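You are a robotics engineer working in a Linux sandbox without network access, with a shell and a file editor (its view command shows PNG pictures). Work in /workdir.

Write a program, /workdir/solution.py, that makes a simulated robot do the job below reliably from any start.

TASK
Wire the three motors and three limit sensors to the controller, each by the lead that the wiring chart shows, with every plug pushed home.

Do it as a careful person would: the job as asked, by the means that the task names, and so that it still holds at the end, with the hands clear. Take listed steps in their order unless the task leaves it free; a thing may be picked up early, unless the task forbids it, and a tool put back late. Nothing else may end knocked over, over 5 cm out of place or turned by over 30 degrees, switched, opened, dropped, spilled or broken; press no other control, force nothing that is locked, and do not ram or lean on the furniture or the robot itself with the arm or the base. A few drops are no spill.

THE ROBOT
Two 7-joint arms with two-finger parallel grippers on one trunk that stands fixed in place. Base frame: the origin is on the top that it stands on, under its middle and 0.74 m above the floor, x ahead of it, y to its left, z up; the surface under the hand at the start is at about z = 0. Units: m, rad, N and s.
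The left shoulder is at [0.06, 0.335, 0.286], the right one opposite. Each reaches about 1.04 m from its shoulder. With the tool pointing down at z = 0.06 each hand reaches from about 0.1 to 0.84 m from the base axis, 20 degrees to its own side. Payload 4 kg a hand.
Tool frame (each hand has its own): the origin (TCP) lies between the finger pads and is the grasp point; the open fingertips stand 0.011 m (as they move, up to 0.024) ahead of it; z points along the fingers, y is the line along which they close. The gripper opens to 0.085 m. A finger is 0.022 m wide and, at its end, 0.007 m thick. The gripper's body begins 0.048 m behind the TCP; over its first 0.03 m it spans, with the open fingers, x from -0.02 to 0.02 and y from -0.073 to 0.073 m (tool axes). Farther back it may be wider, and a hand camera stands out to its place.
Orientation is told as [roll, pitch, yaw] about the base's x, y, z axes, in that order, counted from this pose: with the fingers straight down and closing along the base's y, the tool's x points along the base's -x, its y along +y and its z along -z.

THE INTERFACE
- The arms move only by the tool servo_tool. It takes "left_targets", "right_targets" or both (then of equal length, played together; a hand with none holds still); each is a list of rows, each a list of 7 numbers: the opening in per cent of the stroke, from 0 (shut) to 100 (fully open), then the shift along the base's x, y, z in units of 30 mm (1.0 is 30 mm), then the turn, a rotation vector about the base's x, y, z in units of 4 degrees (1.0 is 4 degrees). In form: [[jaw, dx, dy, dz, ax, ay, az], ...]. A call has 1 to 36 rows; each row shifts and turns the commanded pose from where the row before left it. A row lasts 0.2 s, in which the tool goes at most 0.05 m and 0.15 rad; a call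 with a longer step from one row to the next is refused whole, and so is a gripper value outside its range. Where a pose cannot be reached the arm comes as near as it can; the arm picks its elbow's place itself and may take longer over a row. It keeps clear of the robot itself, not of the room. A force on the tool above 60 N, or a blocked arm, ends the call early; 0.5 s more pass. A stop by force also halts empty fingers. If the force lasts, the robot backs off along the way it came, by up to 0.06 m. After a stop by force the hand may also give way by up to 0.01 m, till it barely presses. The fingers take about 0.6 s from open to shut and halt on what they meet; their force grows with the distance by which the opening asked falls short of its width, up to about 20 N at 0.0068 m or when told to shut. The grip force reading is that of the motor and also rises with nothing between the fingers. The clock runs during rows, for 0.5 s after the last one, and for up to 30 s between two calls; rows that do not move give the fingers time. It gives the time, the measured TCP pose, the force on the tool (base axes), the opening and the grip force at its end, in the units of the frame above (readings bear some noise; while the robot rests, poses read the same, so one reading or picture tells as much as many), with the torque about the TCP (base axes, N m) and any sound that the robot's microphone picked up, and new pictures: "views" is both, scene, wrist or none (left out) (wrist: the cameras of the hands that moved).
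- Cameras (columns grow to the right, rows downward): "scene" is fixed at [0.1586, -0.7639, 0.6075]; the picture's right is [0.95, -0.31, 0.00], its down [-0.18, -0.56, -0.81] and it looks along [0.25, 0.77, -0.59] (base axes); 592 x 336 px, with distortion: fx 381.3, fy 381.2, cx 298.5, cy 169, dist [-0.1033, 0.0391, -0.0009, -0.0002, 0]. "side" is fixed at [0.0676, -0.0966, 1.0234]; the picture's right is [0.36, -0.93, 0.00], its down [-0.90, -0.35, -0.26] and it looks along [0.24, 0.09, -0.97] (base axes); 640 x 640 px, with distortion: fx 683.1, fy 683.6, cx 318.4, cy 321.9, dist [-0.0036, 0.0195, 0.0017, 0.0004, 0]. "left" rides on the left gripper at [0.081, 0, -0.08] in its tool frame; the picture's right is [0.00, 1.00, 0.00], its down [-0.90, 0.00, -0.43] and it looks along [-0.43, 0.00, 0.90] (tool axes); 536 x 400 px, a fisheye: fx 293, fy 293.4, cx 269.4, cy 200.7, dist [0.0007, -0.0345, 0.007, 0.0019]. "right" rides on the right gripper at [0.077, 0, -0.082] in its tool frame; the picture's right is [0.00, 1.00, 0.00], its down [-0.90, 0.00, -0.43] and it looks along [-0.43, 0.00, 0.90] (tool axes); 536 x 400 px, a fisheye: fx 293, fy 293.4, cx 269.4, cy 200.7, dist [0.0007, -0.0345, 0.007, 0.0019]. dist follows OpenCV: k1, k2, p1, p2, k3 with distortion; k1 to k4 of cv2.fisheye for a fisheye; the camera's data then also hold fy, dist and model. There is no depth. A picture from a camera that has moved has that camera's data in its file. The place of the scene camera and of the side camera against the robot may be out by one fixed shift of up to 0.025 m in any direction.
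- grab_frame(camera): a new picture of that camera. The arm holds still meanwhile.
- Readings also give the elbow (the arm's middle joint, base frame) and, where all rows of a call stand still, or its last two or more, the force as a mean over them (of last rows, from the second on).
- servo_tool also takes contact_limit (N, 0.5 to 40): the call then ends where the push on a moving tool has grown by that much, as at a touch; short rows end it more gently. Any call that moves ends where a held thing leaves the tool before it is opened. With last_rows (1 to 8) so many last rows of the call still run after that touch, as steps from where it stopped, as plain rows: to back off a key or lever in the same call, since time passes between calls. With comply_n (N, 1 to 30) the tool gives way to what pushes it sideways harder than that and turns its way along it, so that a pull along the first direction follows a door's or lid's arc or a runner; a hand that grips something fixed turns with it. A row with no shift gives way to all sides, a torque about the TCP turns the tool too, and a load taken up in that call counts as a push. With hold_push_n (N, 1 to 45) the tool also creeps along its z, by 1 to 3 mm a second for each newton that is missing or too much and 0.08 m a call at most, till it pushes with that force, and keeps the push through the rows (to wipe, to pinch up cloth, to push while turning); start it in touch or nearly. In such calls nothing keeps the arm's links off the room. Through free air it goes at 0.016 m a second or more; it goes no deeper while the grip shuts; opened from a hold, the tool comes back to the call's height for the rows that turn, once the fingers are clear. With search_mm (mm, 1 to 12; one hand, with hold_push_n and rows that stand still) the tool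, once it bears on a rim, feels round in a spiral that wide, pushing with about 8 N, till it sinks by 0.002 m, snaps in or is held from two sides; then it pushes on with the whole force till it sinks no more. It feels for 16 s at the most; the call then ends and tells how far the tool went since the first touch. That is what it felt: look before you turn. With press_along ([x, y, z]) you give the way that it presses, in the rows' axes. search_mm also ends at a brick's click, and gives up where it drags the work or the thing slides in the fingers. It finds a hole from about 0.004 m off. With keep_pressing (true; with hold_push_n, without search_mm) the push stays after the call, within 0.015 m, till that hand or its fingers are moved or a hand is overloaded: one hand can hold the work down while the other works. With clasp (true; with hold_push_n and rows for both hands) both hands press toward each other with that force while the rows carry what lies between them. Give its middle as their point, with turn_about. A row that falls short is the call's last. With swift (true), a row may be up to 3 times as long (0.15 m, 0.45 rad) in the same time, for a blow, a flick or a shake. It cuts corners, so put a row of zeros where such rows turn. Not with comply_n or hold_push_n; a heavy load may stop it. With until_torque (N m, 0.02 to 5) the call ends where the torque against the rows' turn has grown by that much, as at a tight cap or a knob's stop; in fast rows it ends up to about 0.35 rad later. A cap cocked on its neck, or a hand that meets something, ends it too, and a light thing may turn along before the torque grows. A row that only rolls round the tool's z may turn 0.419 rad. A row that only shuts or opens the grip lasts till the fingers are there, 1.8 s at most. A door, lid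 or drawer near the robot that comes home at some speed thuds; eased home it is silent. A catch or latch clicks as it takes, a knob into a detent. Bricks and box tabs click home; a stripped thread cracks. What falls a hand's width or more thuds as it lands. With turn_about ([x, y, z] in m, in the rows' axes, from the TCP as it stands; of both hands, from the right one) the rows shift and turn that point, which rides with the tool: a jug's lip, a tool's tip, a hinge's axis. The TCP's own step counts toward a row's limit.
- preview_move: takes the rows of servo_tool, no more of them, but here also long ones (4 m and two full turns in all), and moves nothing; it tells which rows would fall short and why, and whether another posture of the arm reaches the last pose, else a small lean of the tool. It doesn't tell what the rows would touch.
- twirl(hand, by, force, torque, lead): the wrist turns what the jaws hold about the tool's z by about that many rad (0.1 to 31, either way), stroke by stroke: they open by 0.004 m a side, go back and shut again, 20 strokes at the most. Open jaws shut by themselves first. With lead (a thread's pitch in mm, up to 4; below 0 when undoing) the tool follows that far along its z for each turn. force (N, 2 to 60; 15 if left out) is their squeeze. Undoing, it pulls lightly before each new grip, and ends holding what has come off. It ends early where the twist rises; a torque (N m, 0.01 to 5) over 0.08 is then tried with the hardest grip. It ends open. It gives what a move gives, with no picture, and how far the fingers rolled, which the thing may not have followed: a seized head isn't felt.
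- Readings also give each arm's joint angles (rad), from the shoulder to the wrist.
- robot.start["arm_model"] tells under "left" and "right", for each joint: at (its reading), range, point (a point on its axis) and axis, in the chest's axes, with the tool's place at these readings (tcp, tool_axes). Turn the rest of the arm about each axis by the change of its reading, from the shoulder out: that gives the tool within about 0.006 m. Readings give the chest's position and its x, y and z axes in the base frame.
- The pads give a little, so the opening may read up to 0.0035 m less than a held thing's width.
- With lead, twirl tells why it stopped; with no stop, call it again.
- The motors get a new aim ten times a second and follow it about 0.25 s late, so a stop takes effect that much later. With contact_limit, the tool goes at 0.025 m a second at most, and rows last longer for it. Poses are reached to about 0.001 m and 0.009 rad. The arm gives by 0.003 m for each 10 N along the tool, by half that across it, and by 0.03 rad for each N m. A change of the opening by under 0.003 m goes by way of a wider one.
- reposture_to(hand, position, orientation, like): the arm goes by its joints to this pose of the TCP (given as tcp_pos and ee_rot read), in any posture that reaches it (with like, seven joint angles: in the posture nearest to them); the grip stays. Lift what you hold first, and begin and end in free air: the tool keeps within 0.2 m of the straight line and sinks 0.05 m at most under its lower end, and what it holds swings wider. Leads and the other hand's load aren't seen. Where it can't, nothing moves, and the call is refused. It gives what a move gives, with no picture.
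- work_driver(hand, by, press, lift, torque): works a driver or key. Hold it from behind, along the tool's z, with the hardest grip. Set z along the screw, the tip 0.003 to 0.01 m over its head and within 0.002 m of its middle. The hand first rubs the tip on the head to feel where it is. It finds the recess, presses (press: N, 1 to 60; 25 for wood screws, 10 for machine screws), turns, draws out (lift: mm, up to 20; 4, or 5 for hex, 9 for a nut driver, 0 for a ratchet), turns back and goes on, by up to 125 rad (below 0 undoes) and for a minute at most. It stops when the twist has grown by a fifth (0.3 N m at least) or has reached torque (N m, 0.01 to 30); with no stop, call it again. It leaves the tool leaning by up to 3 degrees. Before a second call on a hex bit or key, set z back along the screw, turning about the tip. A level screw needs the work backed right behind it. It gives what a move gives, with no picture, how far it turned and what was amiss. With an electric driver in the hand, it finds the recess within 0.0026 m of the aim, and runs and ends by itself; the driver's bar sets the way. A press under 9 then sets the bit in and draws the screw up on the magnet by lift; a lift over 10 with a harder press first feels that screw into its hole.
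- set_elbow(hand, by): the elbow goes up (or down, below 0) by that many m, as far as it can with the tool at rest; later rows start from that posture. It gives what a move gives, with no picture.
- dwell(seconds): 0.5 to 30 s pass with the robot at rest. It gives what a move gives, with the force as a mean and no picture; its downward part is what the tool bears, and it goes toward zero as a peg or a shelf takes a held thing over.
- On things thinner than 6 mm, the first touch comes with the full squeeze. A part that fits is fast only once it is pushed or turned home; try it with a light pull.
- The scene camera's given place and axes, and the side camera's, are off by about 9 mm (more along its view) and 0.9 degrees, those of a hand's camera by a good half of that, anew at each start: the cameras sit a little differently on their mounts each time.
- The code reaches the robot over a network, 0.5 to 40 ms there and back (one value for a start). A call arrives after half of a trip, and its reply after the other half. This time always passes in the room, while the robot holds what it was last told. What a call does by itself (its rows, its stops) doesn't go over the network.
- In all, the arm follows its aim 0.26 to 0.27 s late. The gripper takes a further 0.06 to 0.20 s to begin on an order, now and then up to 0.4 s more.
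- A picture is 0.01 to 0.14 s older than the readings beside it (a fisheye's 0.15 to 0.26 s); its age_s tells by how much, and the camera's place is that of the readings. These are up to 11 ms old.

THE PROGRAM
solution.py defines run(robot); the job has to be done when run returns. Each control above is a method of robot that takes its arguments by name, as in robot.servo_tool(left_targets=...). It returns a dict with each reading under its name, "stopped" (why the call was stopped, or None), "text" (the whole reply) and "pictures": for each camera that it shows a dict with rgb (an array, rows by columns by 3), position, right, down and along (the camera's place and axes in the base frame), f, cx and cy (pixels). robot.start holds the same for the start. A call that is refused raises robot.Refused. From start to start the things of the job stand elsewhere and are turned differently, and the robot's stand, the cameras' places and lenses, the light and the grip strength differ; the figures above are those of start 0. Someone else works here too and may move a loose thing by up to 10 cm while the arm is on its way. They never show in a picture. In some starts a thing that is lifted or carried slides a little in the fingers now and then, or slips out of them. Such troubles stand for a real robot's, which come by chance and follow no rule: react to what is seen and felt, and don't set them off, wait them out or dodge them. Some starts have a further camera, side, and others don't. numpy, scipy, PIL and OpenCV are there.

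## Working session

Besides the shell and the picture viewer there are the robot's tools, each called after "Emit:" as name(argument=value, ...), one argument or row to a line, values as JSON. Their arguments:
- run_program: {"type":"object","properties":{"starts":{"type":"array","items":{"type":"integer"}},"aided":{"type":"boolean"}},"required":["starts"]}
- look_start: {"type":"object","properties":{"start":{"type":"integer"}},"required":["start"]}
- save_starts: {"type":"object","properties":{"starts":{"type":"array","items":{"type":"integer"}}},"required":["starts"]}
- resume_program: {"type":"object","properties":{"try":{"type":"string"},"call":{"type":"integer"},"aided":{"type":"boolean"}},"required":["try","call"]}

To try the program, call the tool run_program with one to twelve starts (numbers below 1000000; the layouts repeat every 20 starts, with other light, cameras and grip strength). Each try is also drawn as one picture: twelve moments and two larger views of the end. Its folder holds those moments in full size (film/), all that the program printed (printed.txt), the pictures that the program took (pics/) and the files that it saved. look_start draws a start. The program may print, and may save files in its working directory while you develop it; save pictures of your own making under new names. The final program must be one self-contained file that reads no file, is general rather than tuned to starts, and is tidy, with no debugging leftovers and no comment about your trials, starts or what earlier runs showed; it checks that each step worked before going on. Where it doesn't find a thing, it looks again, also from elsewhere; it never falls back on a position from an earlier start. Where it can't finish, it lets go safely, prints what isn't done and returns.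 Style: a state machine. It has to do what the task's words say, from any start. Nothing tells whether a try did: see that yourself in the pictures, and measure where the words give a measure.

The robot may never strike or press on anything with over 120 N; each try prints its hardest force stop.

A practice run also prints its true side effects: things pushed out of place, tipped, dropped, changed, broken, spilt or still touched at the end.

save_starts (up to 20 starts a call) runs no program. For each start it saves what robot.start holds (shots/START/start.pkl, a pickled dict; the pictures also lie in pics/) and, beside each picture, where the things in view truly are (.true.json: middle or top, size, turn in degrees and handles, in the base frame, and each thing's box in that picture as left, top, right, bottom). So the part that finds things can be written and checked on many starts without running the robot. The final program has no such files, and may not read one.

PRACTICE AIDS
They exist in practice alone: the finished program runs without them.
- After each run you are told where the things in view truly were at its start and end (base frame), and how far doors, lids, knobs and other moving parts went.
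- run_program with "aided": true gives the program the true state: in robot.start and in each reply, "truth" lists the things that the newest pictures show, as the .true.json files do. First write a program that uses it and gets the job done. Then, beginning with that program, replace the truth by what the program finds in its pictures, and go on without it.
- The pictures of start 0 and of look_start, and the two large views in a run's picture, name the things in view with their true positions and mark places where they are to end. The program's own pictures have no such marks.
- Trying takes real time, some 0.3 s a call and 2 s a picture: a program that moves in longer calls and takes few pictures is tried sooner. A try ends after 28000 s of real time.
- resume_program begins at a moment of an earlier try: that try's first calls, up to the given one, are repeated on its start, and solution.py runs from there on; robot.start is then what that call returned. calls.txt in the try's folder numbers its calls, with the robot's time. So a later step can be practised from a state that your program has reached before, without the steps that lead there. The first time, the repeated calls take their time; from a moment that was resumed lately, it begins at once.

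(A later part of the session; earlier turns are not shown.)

```bash
cd /workdir; cat src/40_leads.py src/50_arm.py src/60_hand.py
```

```text
# ---------------------------------------------------------------- tracing leads

Plug = namedtuple("Plug", "colour kind pose")
# A lead's line of points (x, y) runs from end to end, and starts at a socket if it is in one. Its
# plugs are the loose ones seen at the two ends; its covers, the colours of leads that lie on it.
Lead = namedtuple("Lead", "colour kind line plugs covers")


def heading(v):
    return np.arctan2(v[..., 1], v[..., 0])


def arc_lengths(line):
    return np.r_[0, np.cumsum(norm(np.diff(line, axis=0)))]


def resampled(line, count):
    arcs = arc_lengths(line)
    return np.transpose([np.interp(np.linspace(0, arcs[-1], count), arcs, values) for values in line.T])


def nearest(points, others):
    """The distance from each of the points to the nearest of the others."""
    return cKDTree(others).query(points)[0] if len(others) else np.full(np.shape(points)[:-1], np.inf)


class Table:
    """The leads' colours on the table in front of the devices, gathered from one sight or more."""
    STEP, SHAPE = 0.002, (441, 200)

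    def __init__(self, sight):
        self.room, self.overview = sight.room, sight
        self.low = np.array([self.room.face - 0.402, self.room.middle - 0.42])
        self.points = grid([*self.low, 0.005], self.STEP * EX, self.STEP * EY, *self.SHAPE[::-1])
        self.seen = np.zeros(self.SHAPE, bool)
        self.levels = {name: np.zeros(self.SHAPE) for name in (*COLOURS, "black")}
        self.plugs = {colour: [] for colour in COLOURS}
        cells = np.arange(self.seen.size).reshape(self.SHAPE)
        self.links = np.hstack([[a.ravel(), b.ravel()] for a, b in (
            (cells[1:], cells[:-1]), (cells[:, 1:], cells[:, :-1]),
            (cells[1:, 1:], cells[:-1, :-1]), (cells[1:, :-1], cells[:-1, 1:]))])

    def add(self, sight, kinds):
        """Takes in what is new in a sight, and its plugs of the given colours and kinds."""
        fresh = sight.view.inside(sight.view.project(self.points)) & ~self.seen
        self.seen |= fresh
        for name, level in self.levels.items():
            level[fresh] = sight.level(name, self.points)[fresh].clip(0, 1)
        for colour, kind in kinds.items():
            self.plugs[colour] += find_plugs(sight, colour, kind, self.low, self.points[-1, -1, :2])

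    def cells(self, points):
        columns, rows = np.rint((np.asarray(points)[..., :2] - self.low) / self.STEP).astype(int).T
        return np.ravel_multi_index((rows, columns), self.SHAPE, mode="clip")

    def trace(self, colour, start, goals):
        """Follows a cable from a point: its line, and which of the goals it ends at (or None)."""
        places, anything = self.points[..., :2].reshape(-1, 2), np.max(list(self.levels.values()), axis=0)
        toll = (1 + 3 * (1 - self.levels[colour] / 0.7).clip(0) + 12 * (1 - anything / 0.6).clip(0)).ravel()
        (a, b), first = self.links, self.cells(start)
        graph = csr_matrix((norm(places[a] - places[b]) * (toll[a] + toll[b]) / 2, (a, b)), (len(toll),) * 2)
        costs, before = dijkstra(graph, directed=False, indices=first, return_predecessors=True)
        before[first] = first
        lengths, hop = norm(places - places[before]), before
        for _ in range(9):
            lengths, hop = lengths + lengths[hop], hop[hop]
        gains = lengths - 0.25 * costs          # grows along the colour, and falls over the bare table
        ends = [self.cells(goal) for goal in goals]
        found = next((i for i, end in enumerate(ends) if gains[end] > gains.max() - 0.06), None)
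        path = [gains.argmax() if found is None else ends[found]]
        while path[-1] != first:
            path.append(before[path[-1]])
        return places[path[::-1] + path[:1]], found

    def lead(self, colour, kind, seats):
        """The lead of a colour, which has plugs in these seats; None where it is not seen."""
        view = self.overview.view
        boots = [view.on_level(view.project(seat.apply(-(BODY_LENGTH / 2 + BOOT_LENGTH) * EX)), 0.005) for seat in seats]
        if len(boots) == 2:
            return Lead(colour, kind, self.trace(colour, boots[0], boots[1:])[0], (None, None), set())
        seen = [(score, pose) for score, pose in sorted(self.plugs[colour], key=lambda plug: -plug[0])
                if score > 0.2 and all(norm(np.cross(seat.p - pose.p, unit(view.pose.p - pose.p))) > 0.018 for seat in seats)]
        for first in [(0, Pose(boots[0], np.eye(3)))] if boots else seen[:3]:
            others = [plug for plug in seen if norm(plug[1].p - first[1].p) > 0.03]
            line, found = self.trace(colour, first[1].p, [pose.p for _, pose in others])
            length = arc_lengths(line)[-1]
            if boots or length > 0.2:
                ends = ((first, line), ((0, None) if found is None else others[found], line[::-1]))
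                plugs = [Plug(colour, kind, self.outward(pose, points))
                         if score > (0.25 if length > 0.35 else 0.45) else None for (score, pose), points in ends]
                return Lead(colour, kind, line, plugs, set())
        return None

    @staticmethod
    def outward(pose, line):
        """A plug's pose with its tip away from the line that starts at it."""
        backward = (line[:13][-1] - line[0]) @ pose.R[:2, 0] > 0
        return Pose(pose.p, turn(2, np.pi * backward) @ pose.R)

    def leads(self, kinds, seats):
        """The leads that are seen, by colour. Where two cross, the colour of the lower one breaks off."""
        def hidden(lead, other):
            cells = self.cells(lead.line[nearest(lead.line, other.line) < 0.011])
            return (self.levels[other.colour] - self.levels[lead.colour]).ravel()[cells].max(initial=0)
        leads = list(filter(None, (self.lead(colour, kind, seats[colour]) for colour, kind in kinds.items())))
        for lead, other in permutations(leads, 2):
            if hidden(lead, other) > np.clip(hidden(other, lead), 0.2, 0.6):
                lead.covers.add(other.colour)
        return {lead.colour: lead for lead in leads}

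    def shows_plug(self, colour, seat):
        """Whether the overview has this colour on top of a seat."""
        top = seat.apply(grid([-0.012, -0.003, 0.007], 0.003 * EX, 0.002 * EY, 6, 4))
        return self.overview.view.sample(top, self.overview.strength(colour)).mean() > 0.45
# ---------------------------------------------------------------- the arms and the room

def hand_outline(opening):
    """Points on the fingers and their links, in the tool frame."""
    heights, known = [0.0, 0.016, 0.032, 0.039, 0.046, 0.054, 0.062, 0.072, 0.083, 0.094], [0, 0.032, 0.046, 0.072, 0.094]
    half_x = np.interp(heights, [0.03, 0.05, 0.07], [FINGER_WIDTH / 2, 0.014, 0.02])
    half_y = np.interp(heights, known, np.array([FINGER_THICKNESS, 0.015, 0.032, 0.057, 0.064])
                       + np.array([1, 1, 1, 0.15, 0.15]) * opening / 2)
    return np.array([[i * x, j * y, FINGERTIP - h] for x, y, h in zip(half_x, half_y, heights)
                     for i in (-1, 0, 1) for j in (-1, 0, 1)])


def zyz_angles(R):
    """Both sets of z-y-z angles of rotation matrices: (2, n, 3)."""
    first = np.stack([np.arctan2(R[:, 1, 2], R[:, 0, 2]), np.arccos(np.clip(R[:, 2, 2], -1, 1)),
                      np.arctan2(R[:, 2, 1], -R[:, 2, 0])], -1)
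    return np.array([first, first * [1, -1, 1] + [np.pi, 0, np.pi]])


def steps(start, goals, shift=0.04, angle=0.13):
    """Poses at short steps along straight lines through the goals."""
    poses = []
    for goal in goals:
        d, w = goal.p - start.p, rotvec(goal.R @ start.R.T)
        count = int(max(norm(d) / shift, norm(w) / angle)) + 1
        poses += [Pose(start.p + d * k / count, from_rotvec(w * k / count) @ start.R) for k in range(1, count + 1)]
        start = goal
    return poses


class Arm:
    """The kinematics of one arm, for many postures at once."""
    # Balls (x, y, z, radius in the tool frame) round the gripper's body, the wrist and the cameras.
    HAND_BALLS = np.array([[0, 0, -0.1, 0.045], [0, 0, -0.16, 0.052], [0, 0, -0.23, 0.06],
                           [0.08, 0, -0.09, 0.028], [0.055, 0, -0.16, 0.048]])
    UPPER_ARM, FOREARM = ((0.35, 0.05), (0.7, 0.058), (1.0, 0.072)), ((0.35, 0.055), (0.7, 0.055), (1.0, 0.065))

    def __init__(self, model, chest):
        self.at, self.limits = np.array(model["at"]), np.array(model["range"]).T
        self.points, self.axes = chest.apply(model["point"]), unit(np.array(model["axis"]) @ chest.R.T)
        self.crosses = np.array([np.cross(np.eye(3), axis) for axis in self.axes])
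        self.tool = chest @ Pose(model["tcp"], np.array(model["tool_axes"]).T)
        points, axes, tcp, self.upright_tool = self.chain(np.zeros(7))
        self.signs = np.sign(axes[np.arange(7), [2, 1] * 3 + [2]])
        self.shoulder = points[1]
        self.lengths = np.diff([points[1, 2], points[3, 2], points[5, 2], tcp[2]])

    def chain(self, q):
        """The joints' points and axes and the tool's place and axes."""
        R, shift, points, axes = np.broadcast_to(np.eye(3), q.shape[:-1] + (3, 3)), 0.0, [], []
        for i, cross in enumerate(self.crosses):
            points.append(R @ self.points[i] + shift)
            axes.append(R @ self.axes[i])
            angle = (q[..., i] - self.at[i])[..., None, None]
            R = R @ (np.eye(3) + np.sin(angle) * cross + (1 - np.cos(angle)) * (cross @ cross))
            shift = points[-1] - R @ self.points[i]
        return np.stack(points, -2), np.stack(axes, -2), R @ self.tool.p + shift, R @ self.tool.R

    def follow(self, q, poses):
        """The postures that the servo's least joint motion leads to: (poses, n, 7)."""
        track = []
        for pose in poses:
            points, axes, tcp, R = self.chain(q)
            jacobian = np.concatenate([np.cross(axes, tcp[:, None] - points), axes], -1)
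            error = np.concatenate([pose.p - tcp, rotvec(pose.R @ R.swapaxes(1, 2))], -1)[..., None]
            q = q + (jacobian @ np.linalg.solve(jacobian.swapaxes(1, 2) @ jacobian + 1e-5 * np.eye(6), error))[..., 0]
            track.append(q)
        return np.array(track)

    def reaches(self, pose):
        """Whether the wrist is neither too near to the shoulder nor too far from it."""
        upper, fore, hand = self.lengths
        span = norm(pose.p - hand * pose.R[:, 2] - self.shoulder)
        return np.sqrt(upper ** 2 + fore ** 2 + 2 * upper * fore * np.cos(self.limits[1, 3] - 0.06)) < span < upper + fore - 0.02

    def postures(self, pose):
        """Postures that reach a pose, with the elbow at many places above the arm."""
        if not self.reaches(pose):
            return np.zeros((0, 7))
        upper, fore, hand = self.lengths
        span = pose.p - hand * pose.R[:, 2] - self.shoulder
        along = (upper ** 2 - fore ** 2 + span @ span) / (2 * norm(span))
        side = unit(np.cross(span, EZ))
        swivel = np.arange(-85, 90, 10)[:, None] * DEG
        elbow = along * unit(span) + np.sqrt(upper ** 2 - along ** 2) * (
            np.cos(swivel) * np.cross(side, unit(span)) + np.sin(swivel) * side)
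        a, b = unit(elbow), unit(span - elbow)
        hinge = unit(np.cross(a, b))
        shoulders = zyz_angles(np.stack([np.cross(hinge, a), hinge, a], -1))
        wrists = zyz_angles(np.stack([np.cross(hinge, b), hinge, b], 1) @ pose.R @ self.upright_tool.T)
        bend = np.arccos(np.sum(a * b, -1))[:, None]
        q = np.concatenate([np.hstack([s, bend, w]) for s in shoulders for w in wrists]) * self.signs
        q = wrap(self.follow(wrap(q), [pose] * 3)[-1])
        return q[self.slack(q) > 0]

    def slack(self, q):
        """How far the joints are from their ends, less a margin."""
        return (np.minimum(q - self.limits[0], self.limits[1] - q) * [1, 1, 1, 3, 1, 1, 1]).min(-1) - 0.1

    def balls(self, q):
        """Centres and radii of balls round the arm, and the tool's place and axes."""
        points, _, tcp, R = self.chain(q)
        shoulder, elbow, wrist = (points[..., i, :] for i in (1, 3, 5))
        centres = ([shoulder + f * (elbow - shoulder) for f, _ in self.UPPER_ARM]
                   + [elbow + f * (wrist - elbow) for f, _ in self.FOREARM]
                   + [tcp + R @ ball[:3] for ball in self.HAND_BALLS])
        radii = [r for _, r in self.UPPER_ARM + self.FOREARM] + list(self.HAND_BALLS[:, 3])
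        return np.stack(centres, -2), np.array(radii), tcp, R


class Room:
    """The things that the hands and arms keep clear of, as boxes."""

    def __init__(self, face, middle, edge, columns):
        self.face, self.middle, self.edge, self.columns = face, middle, edge, columns       # the arms stand on these
        self.row = Pose([face, middle, SOCKET_HEIGHT], np.eye(3))
        right, left = middle + np.array(ROW_SPAN)
        far = 9.0
        self.boxes = np.array([
            [[face, right, -far], [face + DEVICE_DEPTH, left, DEVICE_HEIGHT]],
            [[face + 0.016, right, -far], [face + DEVICE_DEPTH, left, 0.105]],     # shafts and plungers
            [[face + 0.075, -far, -far], [far, left, 0.1]],                        # the chart's foot
            [[face + 0.12, -far, -far], [far, left, 0.3]],
            [[face + 0.25, -far, -far], [far, far, far]],                          # the walls
            [[-far, edge, -far], [far, far, far]],
            [[0.08, -far, -far], [far, right - 0.09, 0.04]],                       # other work on the table
            [[face + 0.03, -far, -far], [far, right - 0.07, 0.3]],
            [[-0.06, -0.04, -far], [0.06, 0.04, 1.1]],                             # the robot's mast
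        ])
        self.filled = set()     # the sockets with a plug in them

    def distance(self, points):
        plugs = [[[self.face - 0.045, self.middle + s.offset - 0.009, -1], [self.face, self.middle + s.offset + 0.009, 0.041]]
                 for s in self.filled]
        boxes = np.concatenate([self.boxes, np.reshape(plugs, (-1, 2, 3))])
        beyond = np.maximum(boxes[:, 0] - points[..., None, :], points[..., None, :] - boxes[:, 1])
        return (norm(np.maximum(beyond, 0)) + np.minimum(beyond.max(-1), 0)).min(-1)

    def hand_gap(self, tcp, R, opening):
        """The room left round the fingers and their links."""
        return self.distance(tcp[..., None, :] + hand_outline(opening) @ R.swapaxes(-1, -2)).min(-1)
# ---------------------------------------------------------------- moving a hand

class Hitch(Exception):
    """A step did not go as planned."""


def raised(pose):
    """The pose, or one above it that is clear of the leads and the devices."""
    return pose.shifted(max(0.17 - pose.p[2], 0) * EZ)


class Hand:
    """One arm with its gripper and camera. Both hands share the newest readings."""

    def __init__(self, robot, name, readings):
        self.robot, self.name, self.readings = robot, name, readings
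        chest = Pose(readings["chest position"], np.array(readings["chest axes"]).T)
        self.arm = Arm(robot.start["arm_model"][name], chest)
        self.opening = min(self.width, STROKE)
        self.mount = Pose(np.zeros(3), np.eye(3))     # corrects the camera's stated pose
        self.row = None                               # the sockets' pose, as this camera has it
        self.parked = self.q                          # its posture while the other hand works
        self.other = self.room = None
        self.random = np.random.default_rng(0)

    @property
    def pose(self):
        roll, pitch, yaw = self.readings[self.name + "_ee_rot"]
        return Pose(self.readings[self.name + "_tcp_pos"], attitude(yaw, pitch, roll) @ TOOL_DOWN)

    @property
    def q(self):
        return np.array(self.readings[self.name + "_joint angles"])

    @property
    def width(self):
        return self.readings[self.name + "_gripper_width"]

    def view(self):
        """The picture that came with the last move."""
        picture = self.readings["pictures"][self.name]
        return View(picture, View.stated_pose(picture) @ self.mount)

    def glide(self, *goals, opening=None, rest=0, step=0.04, **options):
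        """Goes in straight lines through the goals and rests for some rows. Tells why it was stopped."""
        if opening is not None:
            self.opening = opening
        jaw, poses = 100 * self.opening / STROKE, [self.pose] + steps(self.pose, goals, step)
        rows = [[jaw, *(b.p - a.p) / 0.03, *rotvec(b.R @ a.R.T) / (4 * DEG)] for a, b in zip(poses, poses[1:])]
        rows = np.array(rows + [[jaw, 0, 0, 0, 0, 0, 0]] * rest, float).tolist()
        for first in range(0, len(rows), 36):
            self.readings.update(self.robot.servo_tool(**{self.name + "_targets": rows[first:first + 36]}, **options))
            if self.readings["stopped"]:
                break
        return self.readings["stopped"]

    def move(self, *goals, **options):
        """A glide through free air, which has to arrive."""
        stopped = self.glide(*goals, **options)
        if stopped or norm(self.pose.p - goals[-1].p) > 0.012 or norm(rotvec(self.pose.R @ goals[-1].R.T)) > 0.06:
            raise Hitch(f"the {self.name} hand fell short ({stopped})")

    def settle(self, goal, tolerance):
        for _ in range(3):
            if norm(goal.p - self.pose.p) < tolerance:
                break
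            self.move(Pose(self.pose.p + 0.85 * (goal.p - self.pose.p), goal.R), rest=1)

    def look(self, *goals, **options):
        stopped = self.glide(*goals, rest=4, views="wrist", **options)
        if stopped:
            raise Hitch(f"the {self.name} hand was stopped ({stopped})")
        return self.view()

    def gaps(self, q, opening):
        """The room left round the arm and round the fingers, in these postures."""
        centres, radii, tcp, R = self.arm.balls(q)
        others, other_radii, other_tcp, _ = self.other.arm.balls(self.other.parked)
        columns = [self.other.arm.shoulder * [1, 1, f] for f in (0.3, 0.65, 1.0)]
        others, other_radii = np.vstack([others, other_tcp, *columns]), np.r_[other_radii, 0.08, 0.06, 0.06, 0.07]
        to_other = norm(np.concatenate([centres, tcp[..., None, :]], -2)[..., None, :] - others) - other_radii
        to_other = (to_other.min(-1) - np.r_[radii, 0.07]).min(-1) - 0.02
        to_column = (norm(centres[..., 6:, :2] - self.arm.shoulder[:2]) - radii[6:] - 0.06
                     + np.maximum(centres[..., 6:, 2] - self.arm.shoulder[2], 0)).min(-1)
        to_room = (np.minimum(self.room.distance(centres), centres[..., 2] - 0.02) - radii).min(-1)
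        return np.minimum.reduce([to_other, to_column, to_room]), self.room.hand_gap(tcp, R, opening)

    def strain(self, q, poses, opening):
        """A cost for serving the poses from each of the postures q; infinite where it cannot be done."""
        track = np.concatenate([q[None], self.arm.follow(q, steps(poses[0], poses))])
        slack = self.arm.slack(track).min(0)
        fit = (slack > 0) & (abs(np.diff(track, axis=0)).max((0, 2)) < 0.4)
        cost = np.full(len(q), np.inf)
        if fit.any():
            gap = self.gaps(track[:, fit], opening)[0].min(0)
            cost[fit] = np.where(gap > 0, 0.6 / (slack[fit] + 0.1) + 0.1 / (abs(gap) + 0.02), np.inf)
        return cost

    def ways(self, poses, opening):
        """Postures at the first pose from which the servo gets through all the poses: (cost, posture), best first."""
        if not all(self.arm.reaches(pose) for pose in poses):
            return []
        q = self.arm.postures(poses[0])
        if len(q) == 0:
            return []
        cost = self.strain(q, poses, opening) + abs(q - self.q).max(-1) / JOINT_SPEED
        return [(cost[i], q[i]) for i in np.argsort(cost) if np.isfinite(cost[i])]

    def passable(self, track):
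        """Which of these tracks of postures (steps, n, 7) keep clear, as far as their ends do."""
        tcp = self.arm.chain(track)[2]
        clear = tcp[..., 2].min(0) > np.minimum(tcp[0, :, 2], tcp[-1, :, 2]).clip(max=0.12) - 0.012
        for gap in self.gaps(track, STROKE / 2):
            ends = np.minimum(np.minimum(gap[0], gap[-1]), 0.02)
            clear &= (gap.min(0) > ends - 0.004)
        return clear & (self.arm.slack(track[1:]).min(0) > -0.05)

    def swings(self, start, goal):
        """Which of these straight ways in joint space the robot may take."""
        shares = np.linspace(0, 1, 13)[:, None, None]
        track = start + shares * (goal - start)
        tcp = self.arm.chain(track)[2]
        clear = ((norm(tcp - tcp[0] - shares * (tcp[-1] - tcp[0])).max(0) < 0.16)
                 & (tcp[..., 2].min(0) > np.minimum(tcp[0, :, 2], tcp[-1, :, 2]) - 0.035))
        if clear.any():
            clear[clear] = self.passable(track[:, clear])
        return clear

    def route(self, goal):
        """Postures by which the arm gets to a posture; None where no way is found."""
        start = self.q[None]
        if self.swings(start, goal[None])[0]:
            return [goal]
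        for spread in (0.15, 0.3, 0.6):
            via = start + self.random.uniform(0.1, 0.9, (500, 1)) * (goal - start) + spread * self.random.normal(size=(500, 7))
            via = via[self.arm.slack(via) > 0]
            via = via[(np.minimum(*self.gaps(via, STROKE)) > 0.02) & (self.arm.chain(via)[2][:, 2] > 0.12)]
            via = via[np.argsort(abs(via - start).max(-1) + abs(via - goal).max(-1))[:150]]
            early, late = self.swings(start, via), self.swings(via, goal[None])
            if (early & late).any():
                return [via[early & late][0], goal]
            pairs = np.reshape(list(product(via[early][:12], via[late][:12])), (-1, 2, 7))
            pairs = pairs[self.swings(pairs[:, 0], pairs[:, 1])]
            if len(pairs):
                return [*pairs[0], goal]
        return None

    def travel(self, poses, opening):
        """Goes to the first pose, in a posture from which the servo gets through the others. Tells whether it could."""
        ways = self.ways(poses, opening)
        for goals in ([poses[0]], [raised(self.pose), raised(poses[0]), poses[0]]) if ways else ():
            track = np.concatenate([self.q[None, None], self.arm.follow(self.q[None], steps(self.pose, goals))])
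            if (abs(np.diff(track, axis=0)).max() < 0.4 and self.passable(track)[0]
                    and self.strain(track[-1], poses, opening)[0] < ways[0][0]):
                self.move(*goals, opening=opening)
                return True
        for _, goal in ways[:5]:
            route = self.route(goal)
            if route and self.opening > STROKE / 2 > opening:
                self.glide(opening=opening, rest=1)
            if route and all(map(self.reposture, route)):
                self.move(poses[0], opening=opening)
                return True
        return False

    def go_to(self, poses, opening):
        """Travels to the first of the poses; where that is cramped, by way of the free air before the robot."""
        if self.travel(poses, opening):
            return True
        for x, share in ((0.42, 0.3), (0.35, -0.2), (0.45, -0.6)):
            stage = Pose([x, share * self.arm.shoulder[1], 0.3], poses[0].R)
            if self.travel([stage, raised(poses[0]), *poses], opening):
                self.move(raised(poses[0]), poses[0])
                return True
        return False

    def reposture(self, q):
        """Goes to a posture by the joints. Tells whether the robot took the order."""
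        _, _, tcp, R = self.arm.chain(q)
        angles = Rotation.from_matrix(R @ TOOL_DOWN).as_euler("xyz")
        try:
            self.readings.update(self.robot.reposture_to(hand=self.name, position=tcp.tolist(),
                                                         orientation=angles.tolist(), like=q.tolist()))
        except self.robot.Refused:
            return False
        if self.readings["stopped"]:
            raise Hitch(f"the {self.name} arm was stopped ({self.readings['stopped']})")
        return True

    def park(self):
        """Goes up and out of the other hand's way."""
        side = min(0.9 * self.arm.shoulder[1], self.room.edge - 0.2)
        places = [(0.3, 0.58, 25), (0.42, 0.55, 12), (0.42, 0.46, 12)]
        if side < 0.8 * self.arm.shoulder[1] and side > 0:      # too near to the wall to lean back
            del places[0]
        if not any(self.go_to([hand_pose([x, side, z], yaw * DEG, tilt * DEG)], self.opening)
                   for (x, z, tilt), yaw in product(places, (0, 40, -40))):
            raise Hitch(f"the {self.name} arm finds no way to its rest")
        self.parked = self.q
```

```bash
cd /workdir; cat src/70_plan.py src/75_bench.py
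```

```text
# ---------------------------------------------------------------- grasps

Grasp = namedtuple("Grasp", "cost pose opening")
FAR_HOVER, NEAR_HOVER = 0.075, 0.025     # back along the tool from a grasp
CARRY_HEIGHT = 0.06


def backed(pose, distance):
    return pose.shifted(-distance * pose.R[:, 2])


def lowest_point(pose, opening):
    return pose.apply(hand_outline(opening))[:, 2].min()


def laid(plug):
    """The plug's pose with its sides upright, and flat on the table unless it is clearly propped up."""
    p, pitch = plug.pose.p, -np.arcsin(plug.pose.R[2, 0])
    if p[2] < plug.kind.height / 2 + 0.003 and abs(pitch) < 4 * DEG:
        p, pitch = [p[0], p[1], plug.kind.height / 2], 0.0
    return Pose(p, attitude(plug.pose.yaw, pitch))


class Surroundings:
    """What lies on and beside a plug, on a level grid in the plug's own axes."""

    def __init__(self, sight, plug):
        self.kind, pose = plug.kind, laid(plug)
        local = grid([-0.05, -0.05, 0], 0.002 * EX, 0.002 * EY, 51, 51)
        self.x, self.y, self.side = local[..., 0], abs(local[..., 1]), np.sign(local[..., 1])
        ground = Pose([*pose.p[:2], 0.004], turn(2, pose.yaw)).apply(local)
        foreign = sight.clutter(ground, [colour for colour in COLOURS if colour != plug.colour])
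        foreign = cv2.morphologyEx(foreign, cv2.MORPH_OPEN, np.ones((2, 1)))
        self.cables = np.where(self.y > plug.kind.width / 2 + 0.008, sight.clutter(ground), foreign)
        self.cables *= pose.p[2] < SOCKET_HEIGHT - 0.006        # a plug in a socket is above them all
        self.plugs = cv2.morphologyEx(self.cables, cv2.MORPH_OPEN, cv2.getStructuringElement(cv2.MORPH_ELLIPSE, (7, 7)))
        on_top = (abs(self.x) < BODY_LENGTH / 2 - 0.002) & (self.y < plug.kind.width / 2 - 0.002)
        top = pose.apply(local + plug.kind.height / 2 * EZ)
        tinted = np.max([sight.level(colour, top) for colour in TINTS if colour != plug.colour], axis=0) > 0.3
        self.cover = on_top & (sight.level(plug.colour, top) < 0.3) & (tinted | (sight.level("white", top) > 0.9))

    def under_fingers(self, along, opening):
        """The shares of the fingers' way that are taken by cables (right, left), by other plugs, and by things on the plug."""
        band = abs(self.x - along) < FINGER_WIDTH / 2 + 0.002
        beside = band & (self.y > self.kind.width / 2) & (self.y < opening / 2 + FINGER_THICKNESS + 0.002)
        cables = np.array([self.cables[beside & (self.side == side)].mean() for side in (-1, 1)])
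        return cables, self.plugs[beside].mean(), self.cover[band & (self.y < 0.005)].mean()


def grasps(plug, sight, room):
    """Ways to set the fingers round a plug, best first. Near the devices the hand has to lean away."""
    pose, kind, surroundings, found = laid(plug), plug.kind, Surroundings(sight, plug), []
    for along, spare in product((-0.002, -0.008, 0.003), (0.012, 0.007)):
        opening = kind.width + spare
        cables, plugs, cover = surroundings.under_fingers(along, opening)
        hindrance = 2 * cables.sum() + 40 * plugs + 60 * cover + 150 * abs(along + 0.002) + (spare < 0.01)
        corners = hand_outline(opening)
        floor = np.where(np.where(corners[:, 1] < 0, *cables) > 0.04, 0.0065, 0.0015).clip(pose.p[2] - kind.height / 2)
        for tilt, roll in product((5, 11, 22, 32, -15, -28), (0, -8, 8, -15, 15)):
            hand = pose @ Pose(along * EX, turn(0, roll * DEG) @ turn(1, -tilt * DEG) @ TOOL_DOWN)
            hand = backed(hand, np.max(floor - hand.apply(corners)[:, 2]) / -hand.R[2, 2])
            bite = kind.height / 2 - pose.inverse().apply(hand.apply(FINGERTIP * EZ))[2]
            gap = room.hand_gap(hand.p, hand.R, opening)
            cost = (hindrance + 0.12 * abs(roll) + 0.04 * abs(tilt - 11) + 500 * max(0.009 - bite, 0)
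                    + 500 * max(0.004 - gap, 0))
            if gap > 0.0015 and bite > 0.0035 and cost < 10:
                found.append(Grasp(cost, hand, opening))
    return sorted(found, key=lambda grasp: grasp.cost)


def swing(start, goal, pivot):
    """The turn that takes a plug from one pose to another without curling its cable, which comes from a pivot."""
    before, after = heading(start.p[:2] - pivot), heading(goal.p[:2] - pivot)
    return wrap(goal.yaw - after) + wrap(after - before) - wrap(start.yaw - before)


def carry_path(start, goal, pivot, face):
    """The poses of a plug on its way to above a goal: up, slackening its cable, and clear of the devices."""
    clear = np.array([face - 0.075, np.inf, np.inf])
    lifted = np.minimum(np.r_[start.p[:2] + 0.02 * unit(pivot - start.p[:2]), CARRY_HEIGHT], clear)
    above = np.r_[goal.p[:2], CARRY_HEIGHT]
    arrival = np.minimum(above, clear)
    halfway = Pose((lifted + arrival) / 2, turn(2, swing(start, goal, pivot) / 2) @ start.R)
    return [start.shifted(0.025 * EZ), Pose(lifted, start.R), halfway, Pose(arrival, goal.R), Pose(above, goal.R)]
# ---------------------------------------------------------------- choosing the next move

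# A move takes a plug to a goal: a socket's seat, or a place on the table. Its cable comes from the pivot.
Move = namedtuple("Move", "cost plug goal socket pivot")
# A stroke rakes a cable aside with the shut fingers, from behind a spot on it along that pose's y.
Stroke = namedtuple("Stroke", "cost colour spot length")
Plan = namedtuple("Plan", "cost hand move grasp poses")


class Bench:
    """What is known of the leads, and which move comes next.

    A wired lead hangs in a loop in front of its sockets. A loose lead caught under such a loop
    would tear it out when it is wired in turn, so the loop's ground is cleared first.
    """
    MOST_SHIFTS, MOST_FAILURES = 7, 10          # for one lead
    TETHER = 0.31                               # from where a plugged lead meets the table to its free plug

    def __init__(self, room, chart):
        self.room, self.chart = room, chart
        self.kinds = {colour: self.sockets(colour)[0].kind for colour in chart}
        self.leads, self.sight, self.grasps, self.stuck = {}, None, {}, []      # from the last survey
        self.target = None                                                      # the colour in work
        self.shifts, self.failures, self.troubles = Counter(), Counter(), []
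        self.places = grid([room.face - 0.33, room.middle - 0.34], 0.015 * EX[:2], 0.02 * EY[:2], 17, 38).reshape(-1, 2)

    def sockets(self, colour):
        return [socket for socket in SOCKETS if self.chart[socket.line] == colour]

    def open_sockets(self, colour):
        return [socket for socket in self.sockets(colour) if socket not in self.room.filled]

    def seats(self, colour):
        return [seat(self.room.row, socket) for socket in self.sockets(colour) if socket in self.room.filled]

    def wanted(self):
        return [colour for colour in self.chart if self.open_sockets(colour) and self.failures[colour] < self.MOST_FAILURES]

    def update(self, table):
        self.leads = table.leads(self.kinds, {colour: self.seats(colour) for colour in self.chart})
        self.sight = table.overview
        plugs = [plug for lead in self.leads.values() for plug in lead.plugs if plug]
        self.grasps = {plug: grasps(plug, self.sight, self.room) for plug in plugs
                       if self.count_at(self.troubles, plug.colour, plug.pose.p[:2]) < 1.5}
        self.stuck = [plug for plug in plugs if not self.grasps.get(plug)]

    def missing(self):
        """The leads to be wired of which no loose plug is seen."""
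        return [colour for colour in self.wanted() if colour not in self.leads or not any(self.leads[colour].plugs)]

    def may_snag(self, colour):
        return colour in self.leads and any(self.seats(other) for other in self.leads[colour].covers)

    def note_trouble(self, plug, times):
        self.failures[plug.colour] += 1
        self.troubles += [plug] * times

    def note_impasse(self):
        """Gives all plugs a new chance, which counts against their leads."""
        self.failures.update(3 * self.wanted())
        self.shifts, self.troubles = Counter(), []

    @staticmethod
    def count_at(plugs, colour, places):
        return sum(ramp(norm(places - plug.pose.p[:2]), 0.04, 0.015) for plug in plugs if plug.colour == colour)

    # ---- costs, for many places at once

    def intrusion(self, colour, points):
        """How far points lie within the ground that a lead will cover once it is wired."""
        ys = [self.room.middle + socket.offset for socket in self.sockets(colour)]
        radius = np.ptp(ys) / 2
        centre = self.room.face - BODY_LENGTH - BOOT_LENGTH - (CABLE_LENGTH - np.pi * radius) / 2
        return radius + 0.008 - np.hypot((centre - points[..., 0]).clip(0), points[..., 1] - np.mean(ys))

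    def awkwardness(self, colour, places):
        """The cost of a plug lying at each of the places, to be taken later."""
        room, (x, y) = self.room, places.T
        others = [lead for lead in self.leads.values() if lead.colour != colour]
        cables = np.vstack([np.zeros((0, 2))] + [lead.line for lead in others])
        plugs = [plug.pose.p[:2] for lead in others for plug in lead.plugs if plug]
        beyond = np.max([room.middle - 0.34 - y, y - room.edge + 0.08, max(room.face - 0.32, 0.14) - x], axis=0)
        return (200 * beyond.clip(0) + 10 * ramp(room.face - x, 0.06, 0.02)
                + 2 * ramp(nearest(places, cables), 0.03, 0.012) + 3 * ramp(nearest(places, plugs), 0.05, 0.025)
                + 3 * ramp(nearest(places, room.columns), 0.22, 0.12)
                + 4 * self.count_at(self.troubles + self.stuck, colour, places))

    def entanglement(self, colours, lines):
        """The cost of each of the lines (points, n, 2) meeting the leads of these colours."""
        return sum((7 if self.open_sockets(colour) else 12) * ramp(nearest(lines, self.leads[colour].line).min(0), 0.03, 0.012)
                   for colour in colours)

    def crossings(self, colours, start, goals):
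        """The cost of the ways from a start to each goal passing the leads of these colours."""
        return self.entanglement(colours, start + np.linspace(0, 1, 24)[:, None, None] * (goals - start))

    def disorder(self, lead, lines):
        """The cost of a lead lying along each of the lines (points, n, 2)."""
        anchored = bool(self.seats(lead.colour))
        cost = sum(self.awkwardness(lead.colour, ends) for ends in (lines[0], lines[-1])[anchored:])
        for other in [other for other in self.leads.values() if other is not lead]:
            wired, plugs = not self.open_sockets(other.colour), [plug.pose.p[:2] for plug in other.plugs if plug]
            is_target, is_cover = other.colour == self.target, other.colour in lead.covers
            matters = (lead.colour == self.target or wired) if is_cover else is_target
            cost += (1 if matters else 0.02 if wired else 0.12) * self.entanglement([other.colour], lines)
            cost += (6 if is_target else 2) * ramp(nearest(lines, plugs).min(0), 0.035, 0.02)
            if not anchored:
                depth = (self.intrusion(other.colour, lines) + 0.035).clip(0)
                weight = 1 if is_target or (wired and is_cover) else 0.05 if wired else 0.15
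                cost += weight * (50 * depth.max(0) + 150 * depth.mean(0))
        return cost

    def outcome(self, lead, index, goals):
        """By how much the disorder grows when one point of a lead's line is taken to each of the goals."""
        cost, lines, shares = 3 * norm(goals - lead.line[index]), [], np.linspace(0, 1, 18)[:, None, None]
        for part, fixed in ((lead.line[index::-1], bool(self.seats(lead.colour))), (lead.line[index:], False)):
            if len(part) > 3:
                part = resampled(part, len(shares))
                start, end, length = part[0], part[-1], arc_lengths(part)[-1]
                span, chord = norm(end - goals), norm(end - start)
                trailing = goals + unit(end - goals) * (span if fixed else span.clip(max=length))[:, None]
                bow = (part[:, None] - start - shares * (end - start)) * ramp(span - chord, 0.15, 0)[:, None]
                lines.append(goals + shares * (trailing - goals) + bow)
                cost += 25 * (chord - 0.1 * fixed - span).clip(0) + 2 * norm(trailing - end)
                cost += np.where(fixed & (span > self.TETHER), np.inf, 0)
            else:
                lines.append(goals[None])
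        return (cost + self.disorder(lead, np.vstack([lines[0][::-1], lines[1]]))
                - self.disorder(lead, resampled(lead.line, 24)[:, None]))

    # ---- the moves that a lead offers

    def wirings(self, lead):
        row, sockets = self.room.row, self.open_sockets(lead.colour)
        for (end, plug), socket in product(enumerate(lead.plugs), sockets):
            if not self.grasps.get(plug):
                continue
            goal, pivot = seat(row, socket), lead.line[end - 1]
            foot = goal.p[:2] - [0.085, 0]
            cost = float(np.sum(self.crossings(lead.covers, plug.pose.p[:2], foot[None])))
            if len(sockets) == 1:
                pivot = np.array([self.room.face, self.seats(lead.colour)[0].p[1]])
            else:
                tail = foot + unit(pivot - foot) * min(norm(pivot - foot), self.TETHER)
                second = seat(row, sockets[sockets[0] is socket])
                later = swing(Pose([*tail, 0], turn(2, heading(tail - foot))), second, np.array([self.room.face, foot[1]]))
                cost += (20 * (self.TETHER - norm(tail - foot)) + self.awkwardness(lead.colour, tail[None])[0]
                         + 6 * max(abs(later) - 140 * DEG, 0) + np.sum(self.crossings(lead.covers, foot, tail[None])))
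                if not self.grasps.get(lead.plugs[end - 1]):
                    cost += 12 * ramp(norm(tail - pivot), 0.12, 0.06)
            yield Move(cost + 6 * max(abs(swing(plug.pose, goal, pivot)) - 140 * DEG, 0), plug, goal, socket, pivot)

    def resting_yaw(self, lead, plug, pivot, place):
        """The way a plug has to point at a place so that its cable's slack lies in one bow and does not twist it."""
        bow = wrap(plug.pose.yaw - heading(plug.pose.p[:2] - pivot))
        for seated in self.seats(lead.colour):      # it had best curve toward its other socket
            bow += 0.5 * np.sign(seated.p[1] - self.room.middle - self.open_sockets(lead.colour)[0].offset)
        slack = 1 - norm(place - pivot) / min(0.95 * arc_lengths(lead.line)[-1], 0.4)
        return heading(place - pivot) + np.sign(bow) * np.sqrt(4.5 * np.clip(slack, 0, 0.55))

    def shiftings(self, lead):
        places = self.places
        for end, plug in enumerate(lead.plugs):
            if not self.grasps.get(plug):
                continue
            start, pivot = plug.pose.p[:2], lead.line[end - 1]
            costs = (self.outcome(lead, -end, places) + self.crossings(lead.covers, start, places)
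                     + 2 * abs(wrap(heading(places - pivot) - heading(start - pivot))) ** 2)
            costs[norm(places - start) < 0.04] = np.inf
            for _ in range(6):
                best = costs.argmin()
                goal = Pose([*places[best], lead.kind.height / 2], turn(2, self.resting_yaw(lead, plug, pivot, places[best])))
                if np.isfinite(costs[best]):
                    yield Move(costs[best] + len(lead.covers), plug, goal, None, pivot)
                costs[norm(places - places[best]) < 0.035] = np.inf

    def strokes(self, lead):
        arcs, others = arc_lengths(lead.line), [colour for colour in self.leads if colour != lead.colour]
        for arc, side, length in product(np.arange(0.05, arcs[-1] - 0.045, 0.03), (-1, 1), (0.06, 0.1)):
            behind, index, ahead = np.searchsorted(arcs, arc + np.array([-0.02, 0, 0.02]))
            spot = Pose([*lead.line[index], 0], turn(2, heading(side * (lead.line[ahead] - lead.line[behind]))))
            start, goal = spot.apply([-0.012 * EY, length * EY])[:, :2]
            cost = self.outcome(lead, index, goal[None]) + 0.5 * self.crossings(others, start, goal[None])
            if self.seats(lead.colour):             # a plugged lead may also swing round as a whole
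                root, end = lead.line[[0, -1]]
                swung = root + turn(2, heading(goal - root) - heading(start - root))[:2, :2] @ (end - root)
                cost += 0.5 * np.diff(self.awkwardness(lead.colour, np.array([end, swung]))).clip(0)
            if np.isfinite(cost[0]) and goal[0] < self.room.face - 0.04:
                yield Stroke(cost[0] + 4, lead.colour, spot, length)

    def refuges(self, move, held):
        """Poses near by in which a held plug can be laid down, best first."""
        costs = (self.awkwardness(move.plug.colour, self.places) + 20 * norm(self.places - held.p[:2])
                 + 40 * (norm(self.places - move.pivot) - norm(held.p[:2] - move.pivot)).clip(0))
        return [Pose([*self.places[i], move.plug.kind.height / 2], turn(2, held.yaw)) for i in np.argsort(costs)[:30]]

    # ---- what the hands can do of them

    def route(self, move, grasp):
        """The hand's poses from above a plug till it is at its goal; None where the hand would not fit in."""
        hold = laid(move.plug).inverse() @ grasp.pose
        hold = Pose(np.zeros(3), turn(0, -np.arctan2(hold.R[2, 1], hold.R[1, 1]))) @ hold
        last = move.goal @ hold
        if self.room.hand_gap(last.p, last.R, grasp.opening) < 0.003:
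            return None
        path = carry_path(grasp.pose @ hold.inverse(), move.goal.shifted(-0.02 * EX * bool(move.socket)), move.pivot, self.room.face)
        return [backed(grasp.pose, FAR_HOVER), grasp.pose] + [pose @ hold for pose in path if not is_seated(move)] + [last]

    def plan_move(self, move, options, hands):
        """The cheapest of the grasps with which one of the hands can make a move; or None."""
        best = None
        for extra, hand in zip((0.0, 1.5), hands):
            tried = Counter()
            for grasp in options:
                cost, lean = move.cost + 0.5 * (grasp.cost + extra), tuple(grasp.pose.R[:, 2].round(1))
                if len(tried) == 12 or (best and cost > best.cost):
                    break
                poses = not tried[lean] and self.route(move, grasp)
                if poses and all(hand.arm.reaches(pose) for pose in poses):
                    tried[lean] += 1
                    if hand.ways(poses, grasp.opening):
                        best = Plan(cost, hand, move, grasp, poses)
                        break
        return best

    def plan_push(self, socket, gap, hands):
        """Takes hold of a plug that stands out from its socket by a gap."""
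        goal = seat(self.room.row, socket)
        plug = Plug(self.chart[socket.line], socket.kind, goal.shifted(-gap * EX))
        return self.plan_move(Move(0, plug, goal, socket, goal.p[:2] - [0.3, 0]), grasps(plug, self.sight, self.room), hands)

    def plan_stroke(self, stroke, hands):
        """Sets the fingers down behind the cable as far as the devices allow, leaning no more than they call for."""
        for reach, lean, yaw in product((0.012, 0.008, 0.004, 0.0), (0, 15, 30, 38), (0, 180)):
            down = Pose(np.zeros(3), turn(0, -lean * DEG) @ turn(2, yaw * DEG) @ TOOL_DOWN)
            edge = down.apply(FINGERTIP * EZ) + FINGER_THICKNESS * turn(0, -lean * DEG) @ EY
            down = stroke.spot @ down.shifted(-edge - reach * EY)
            if self.room.hand_gap(down.p, down.R, 0) > 0.002:
                end = down.shifted((stroke.length + reach) * stroke.spot.R[:, 1])
                poses = [backed(down, 0.05), down, end, end.shifted(0.05 * EZ)]
                for hand in hands:
                    if self.room.hand_gap(end.p, end.R, 0) > 0.005 and hand.ways(poses, 0):
                        return Plan(stroke.cost + 200 * (0.012 - reach), hand, stroke, None, poses)
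        return None

    def within_reach(self, pose, hands):
        """Whether a plug that lies so could be taken for wiring."""
        return any(hand.ways([hand_pose([*pose.p[:2], 0.028], pose.yaw, tilt * DEG)], 0.02)
                   for tilt, hand in product((11, 30), hands))

    def best_plan(self, moves, hands):
        best = None
        for move in sorted(moves, key=lambda move: move.cost)[:60]:
            if best and move.cost > best.cost - 0.5:
                break
            if isinstance(move, Stroke):
                plan = self.plan_stroke(move, hands)
            else:
                plan = (move.socket or self.within_reach(move.goal, hands)) and self.plan_move(move, self.grasps[move.plug], hands)
            if plan and (best is None or plan.cost < best.cost):
                best = plan
        return best

    def clearing(self, leads, hands, limit):
        """The best way to move one of these leads, at a cost below the limit."""
        return self.best_plan([move for lead in leads if self.shifts[lead.colour] < self.MOST_SHIFTS
                               for move in (*self.shiftings(lead), *self.strokes(lead)) if move.cost < limit], hands)

    def intruders(self, lead):
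        return [other for other in self.leads.values() if other is not lead and self.open_sockets(other.colour)
                and self.intrusion(lead.colour, other.line).max() > 0]

    def next_plan(self, hands):
        """Works on the lead that is readiest: clears its ground, frees its plugs, and wires it."""
        def unreadiness(lead):
            return (3 * len(self.intruders(lead)) + 2 * len(lead.covers) + 2 * self.failures[lead.colour]
                    + 0.5 * min([16] + [move.cost for move in self.wirings(lead)])
                    - 20 * len(self.seats(lead.colour)) - 3 * (lead.colour == self.target))
        for lead in sorted((self.leads[colour] for colour in self.wanted() if colour in self.leads), key=unreadiness):
            self.target = lead.colour
            plan = self.clearing(self.intruders(lead), hands, -1)
            dbg("target", lead.colour, round(unreadiness(lead), 1), [other.colour for other in self.intruders(lead)], plan and round(plan.cost, 1))  #DEV
            if plan is None:
                plan = self.best_plan(self.wirings(lead), hands)
                if plan is None or plan.cost > 6.5:
                    self.stuck += [plug for plug in lead.plugs if plug and not plan]
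                    covers = [self.leads[colour] for colour in lead.covers if self.open_sockets(colour)]
                    plan = self.clearing([lead, *covers], hands, -1 if plan else 20) or plan
            if plan:
                return plan
        return None


def is_seated(move):
    """Whether the move's plug already sits in its socket."""
    return move.socket is not None and norm(move.plug.pose.p - move.goal.p) < 0.015
```

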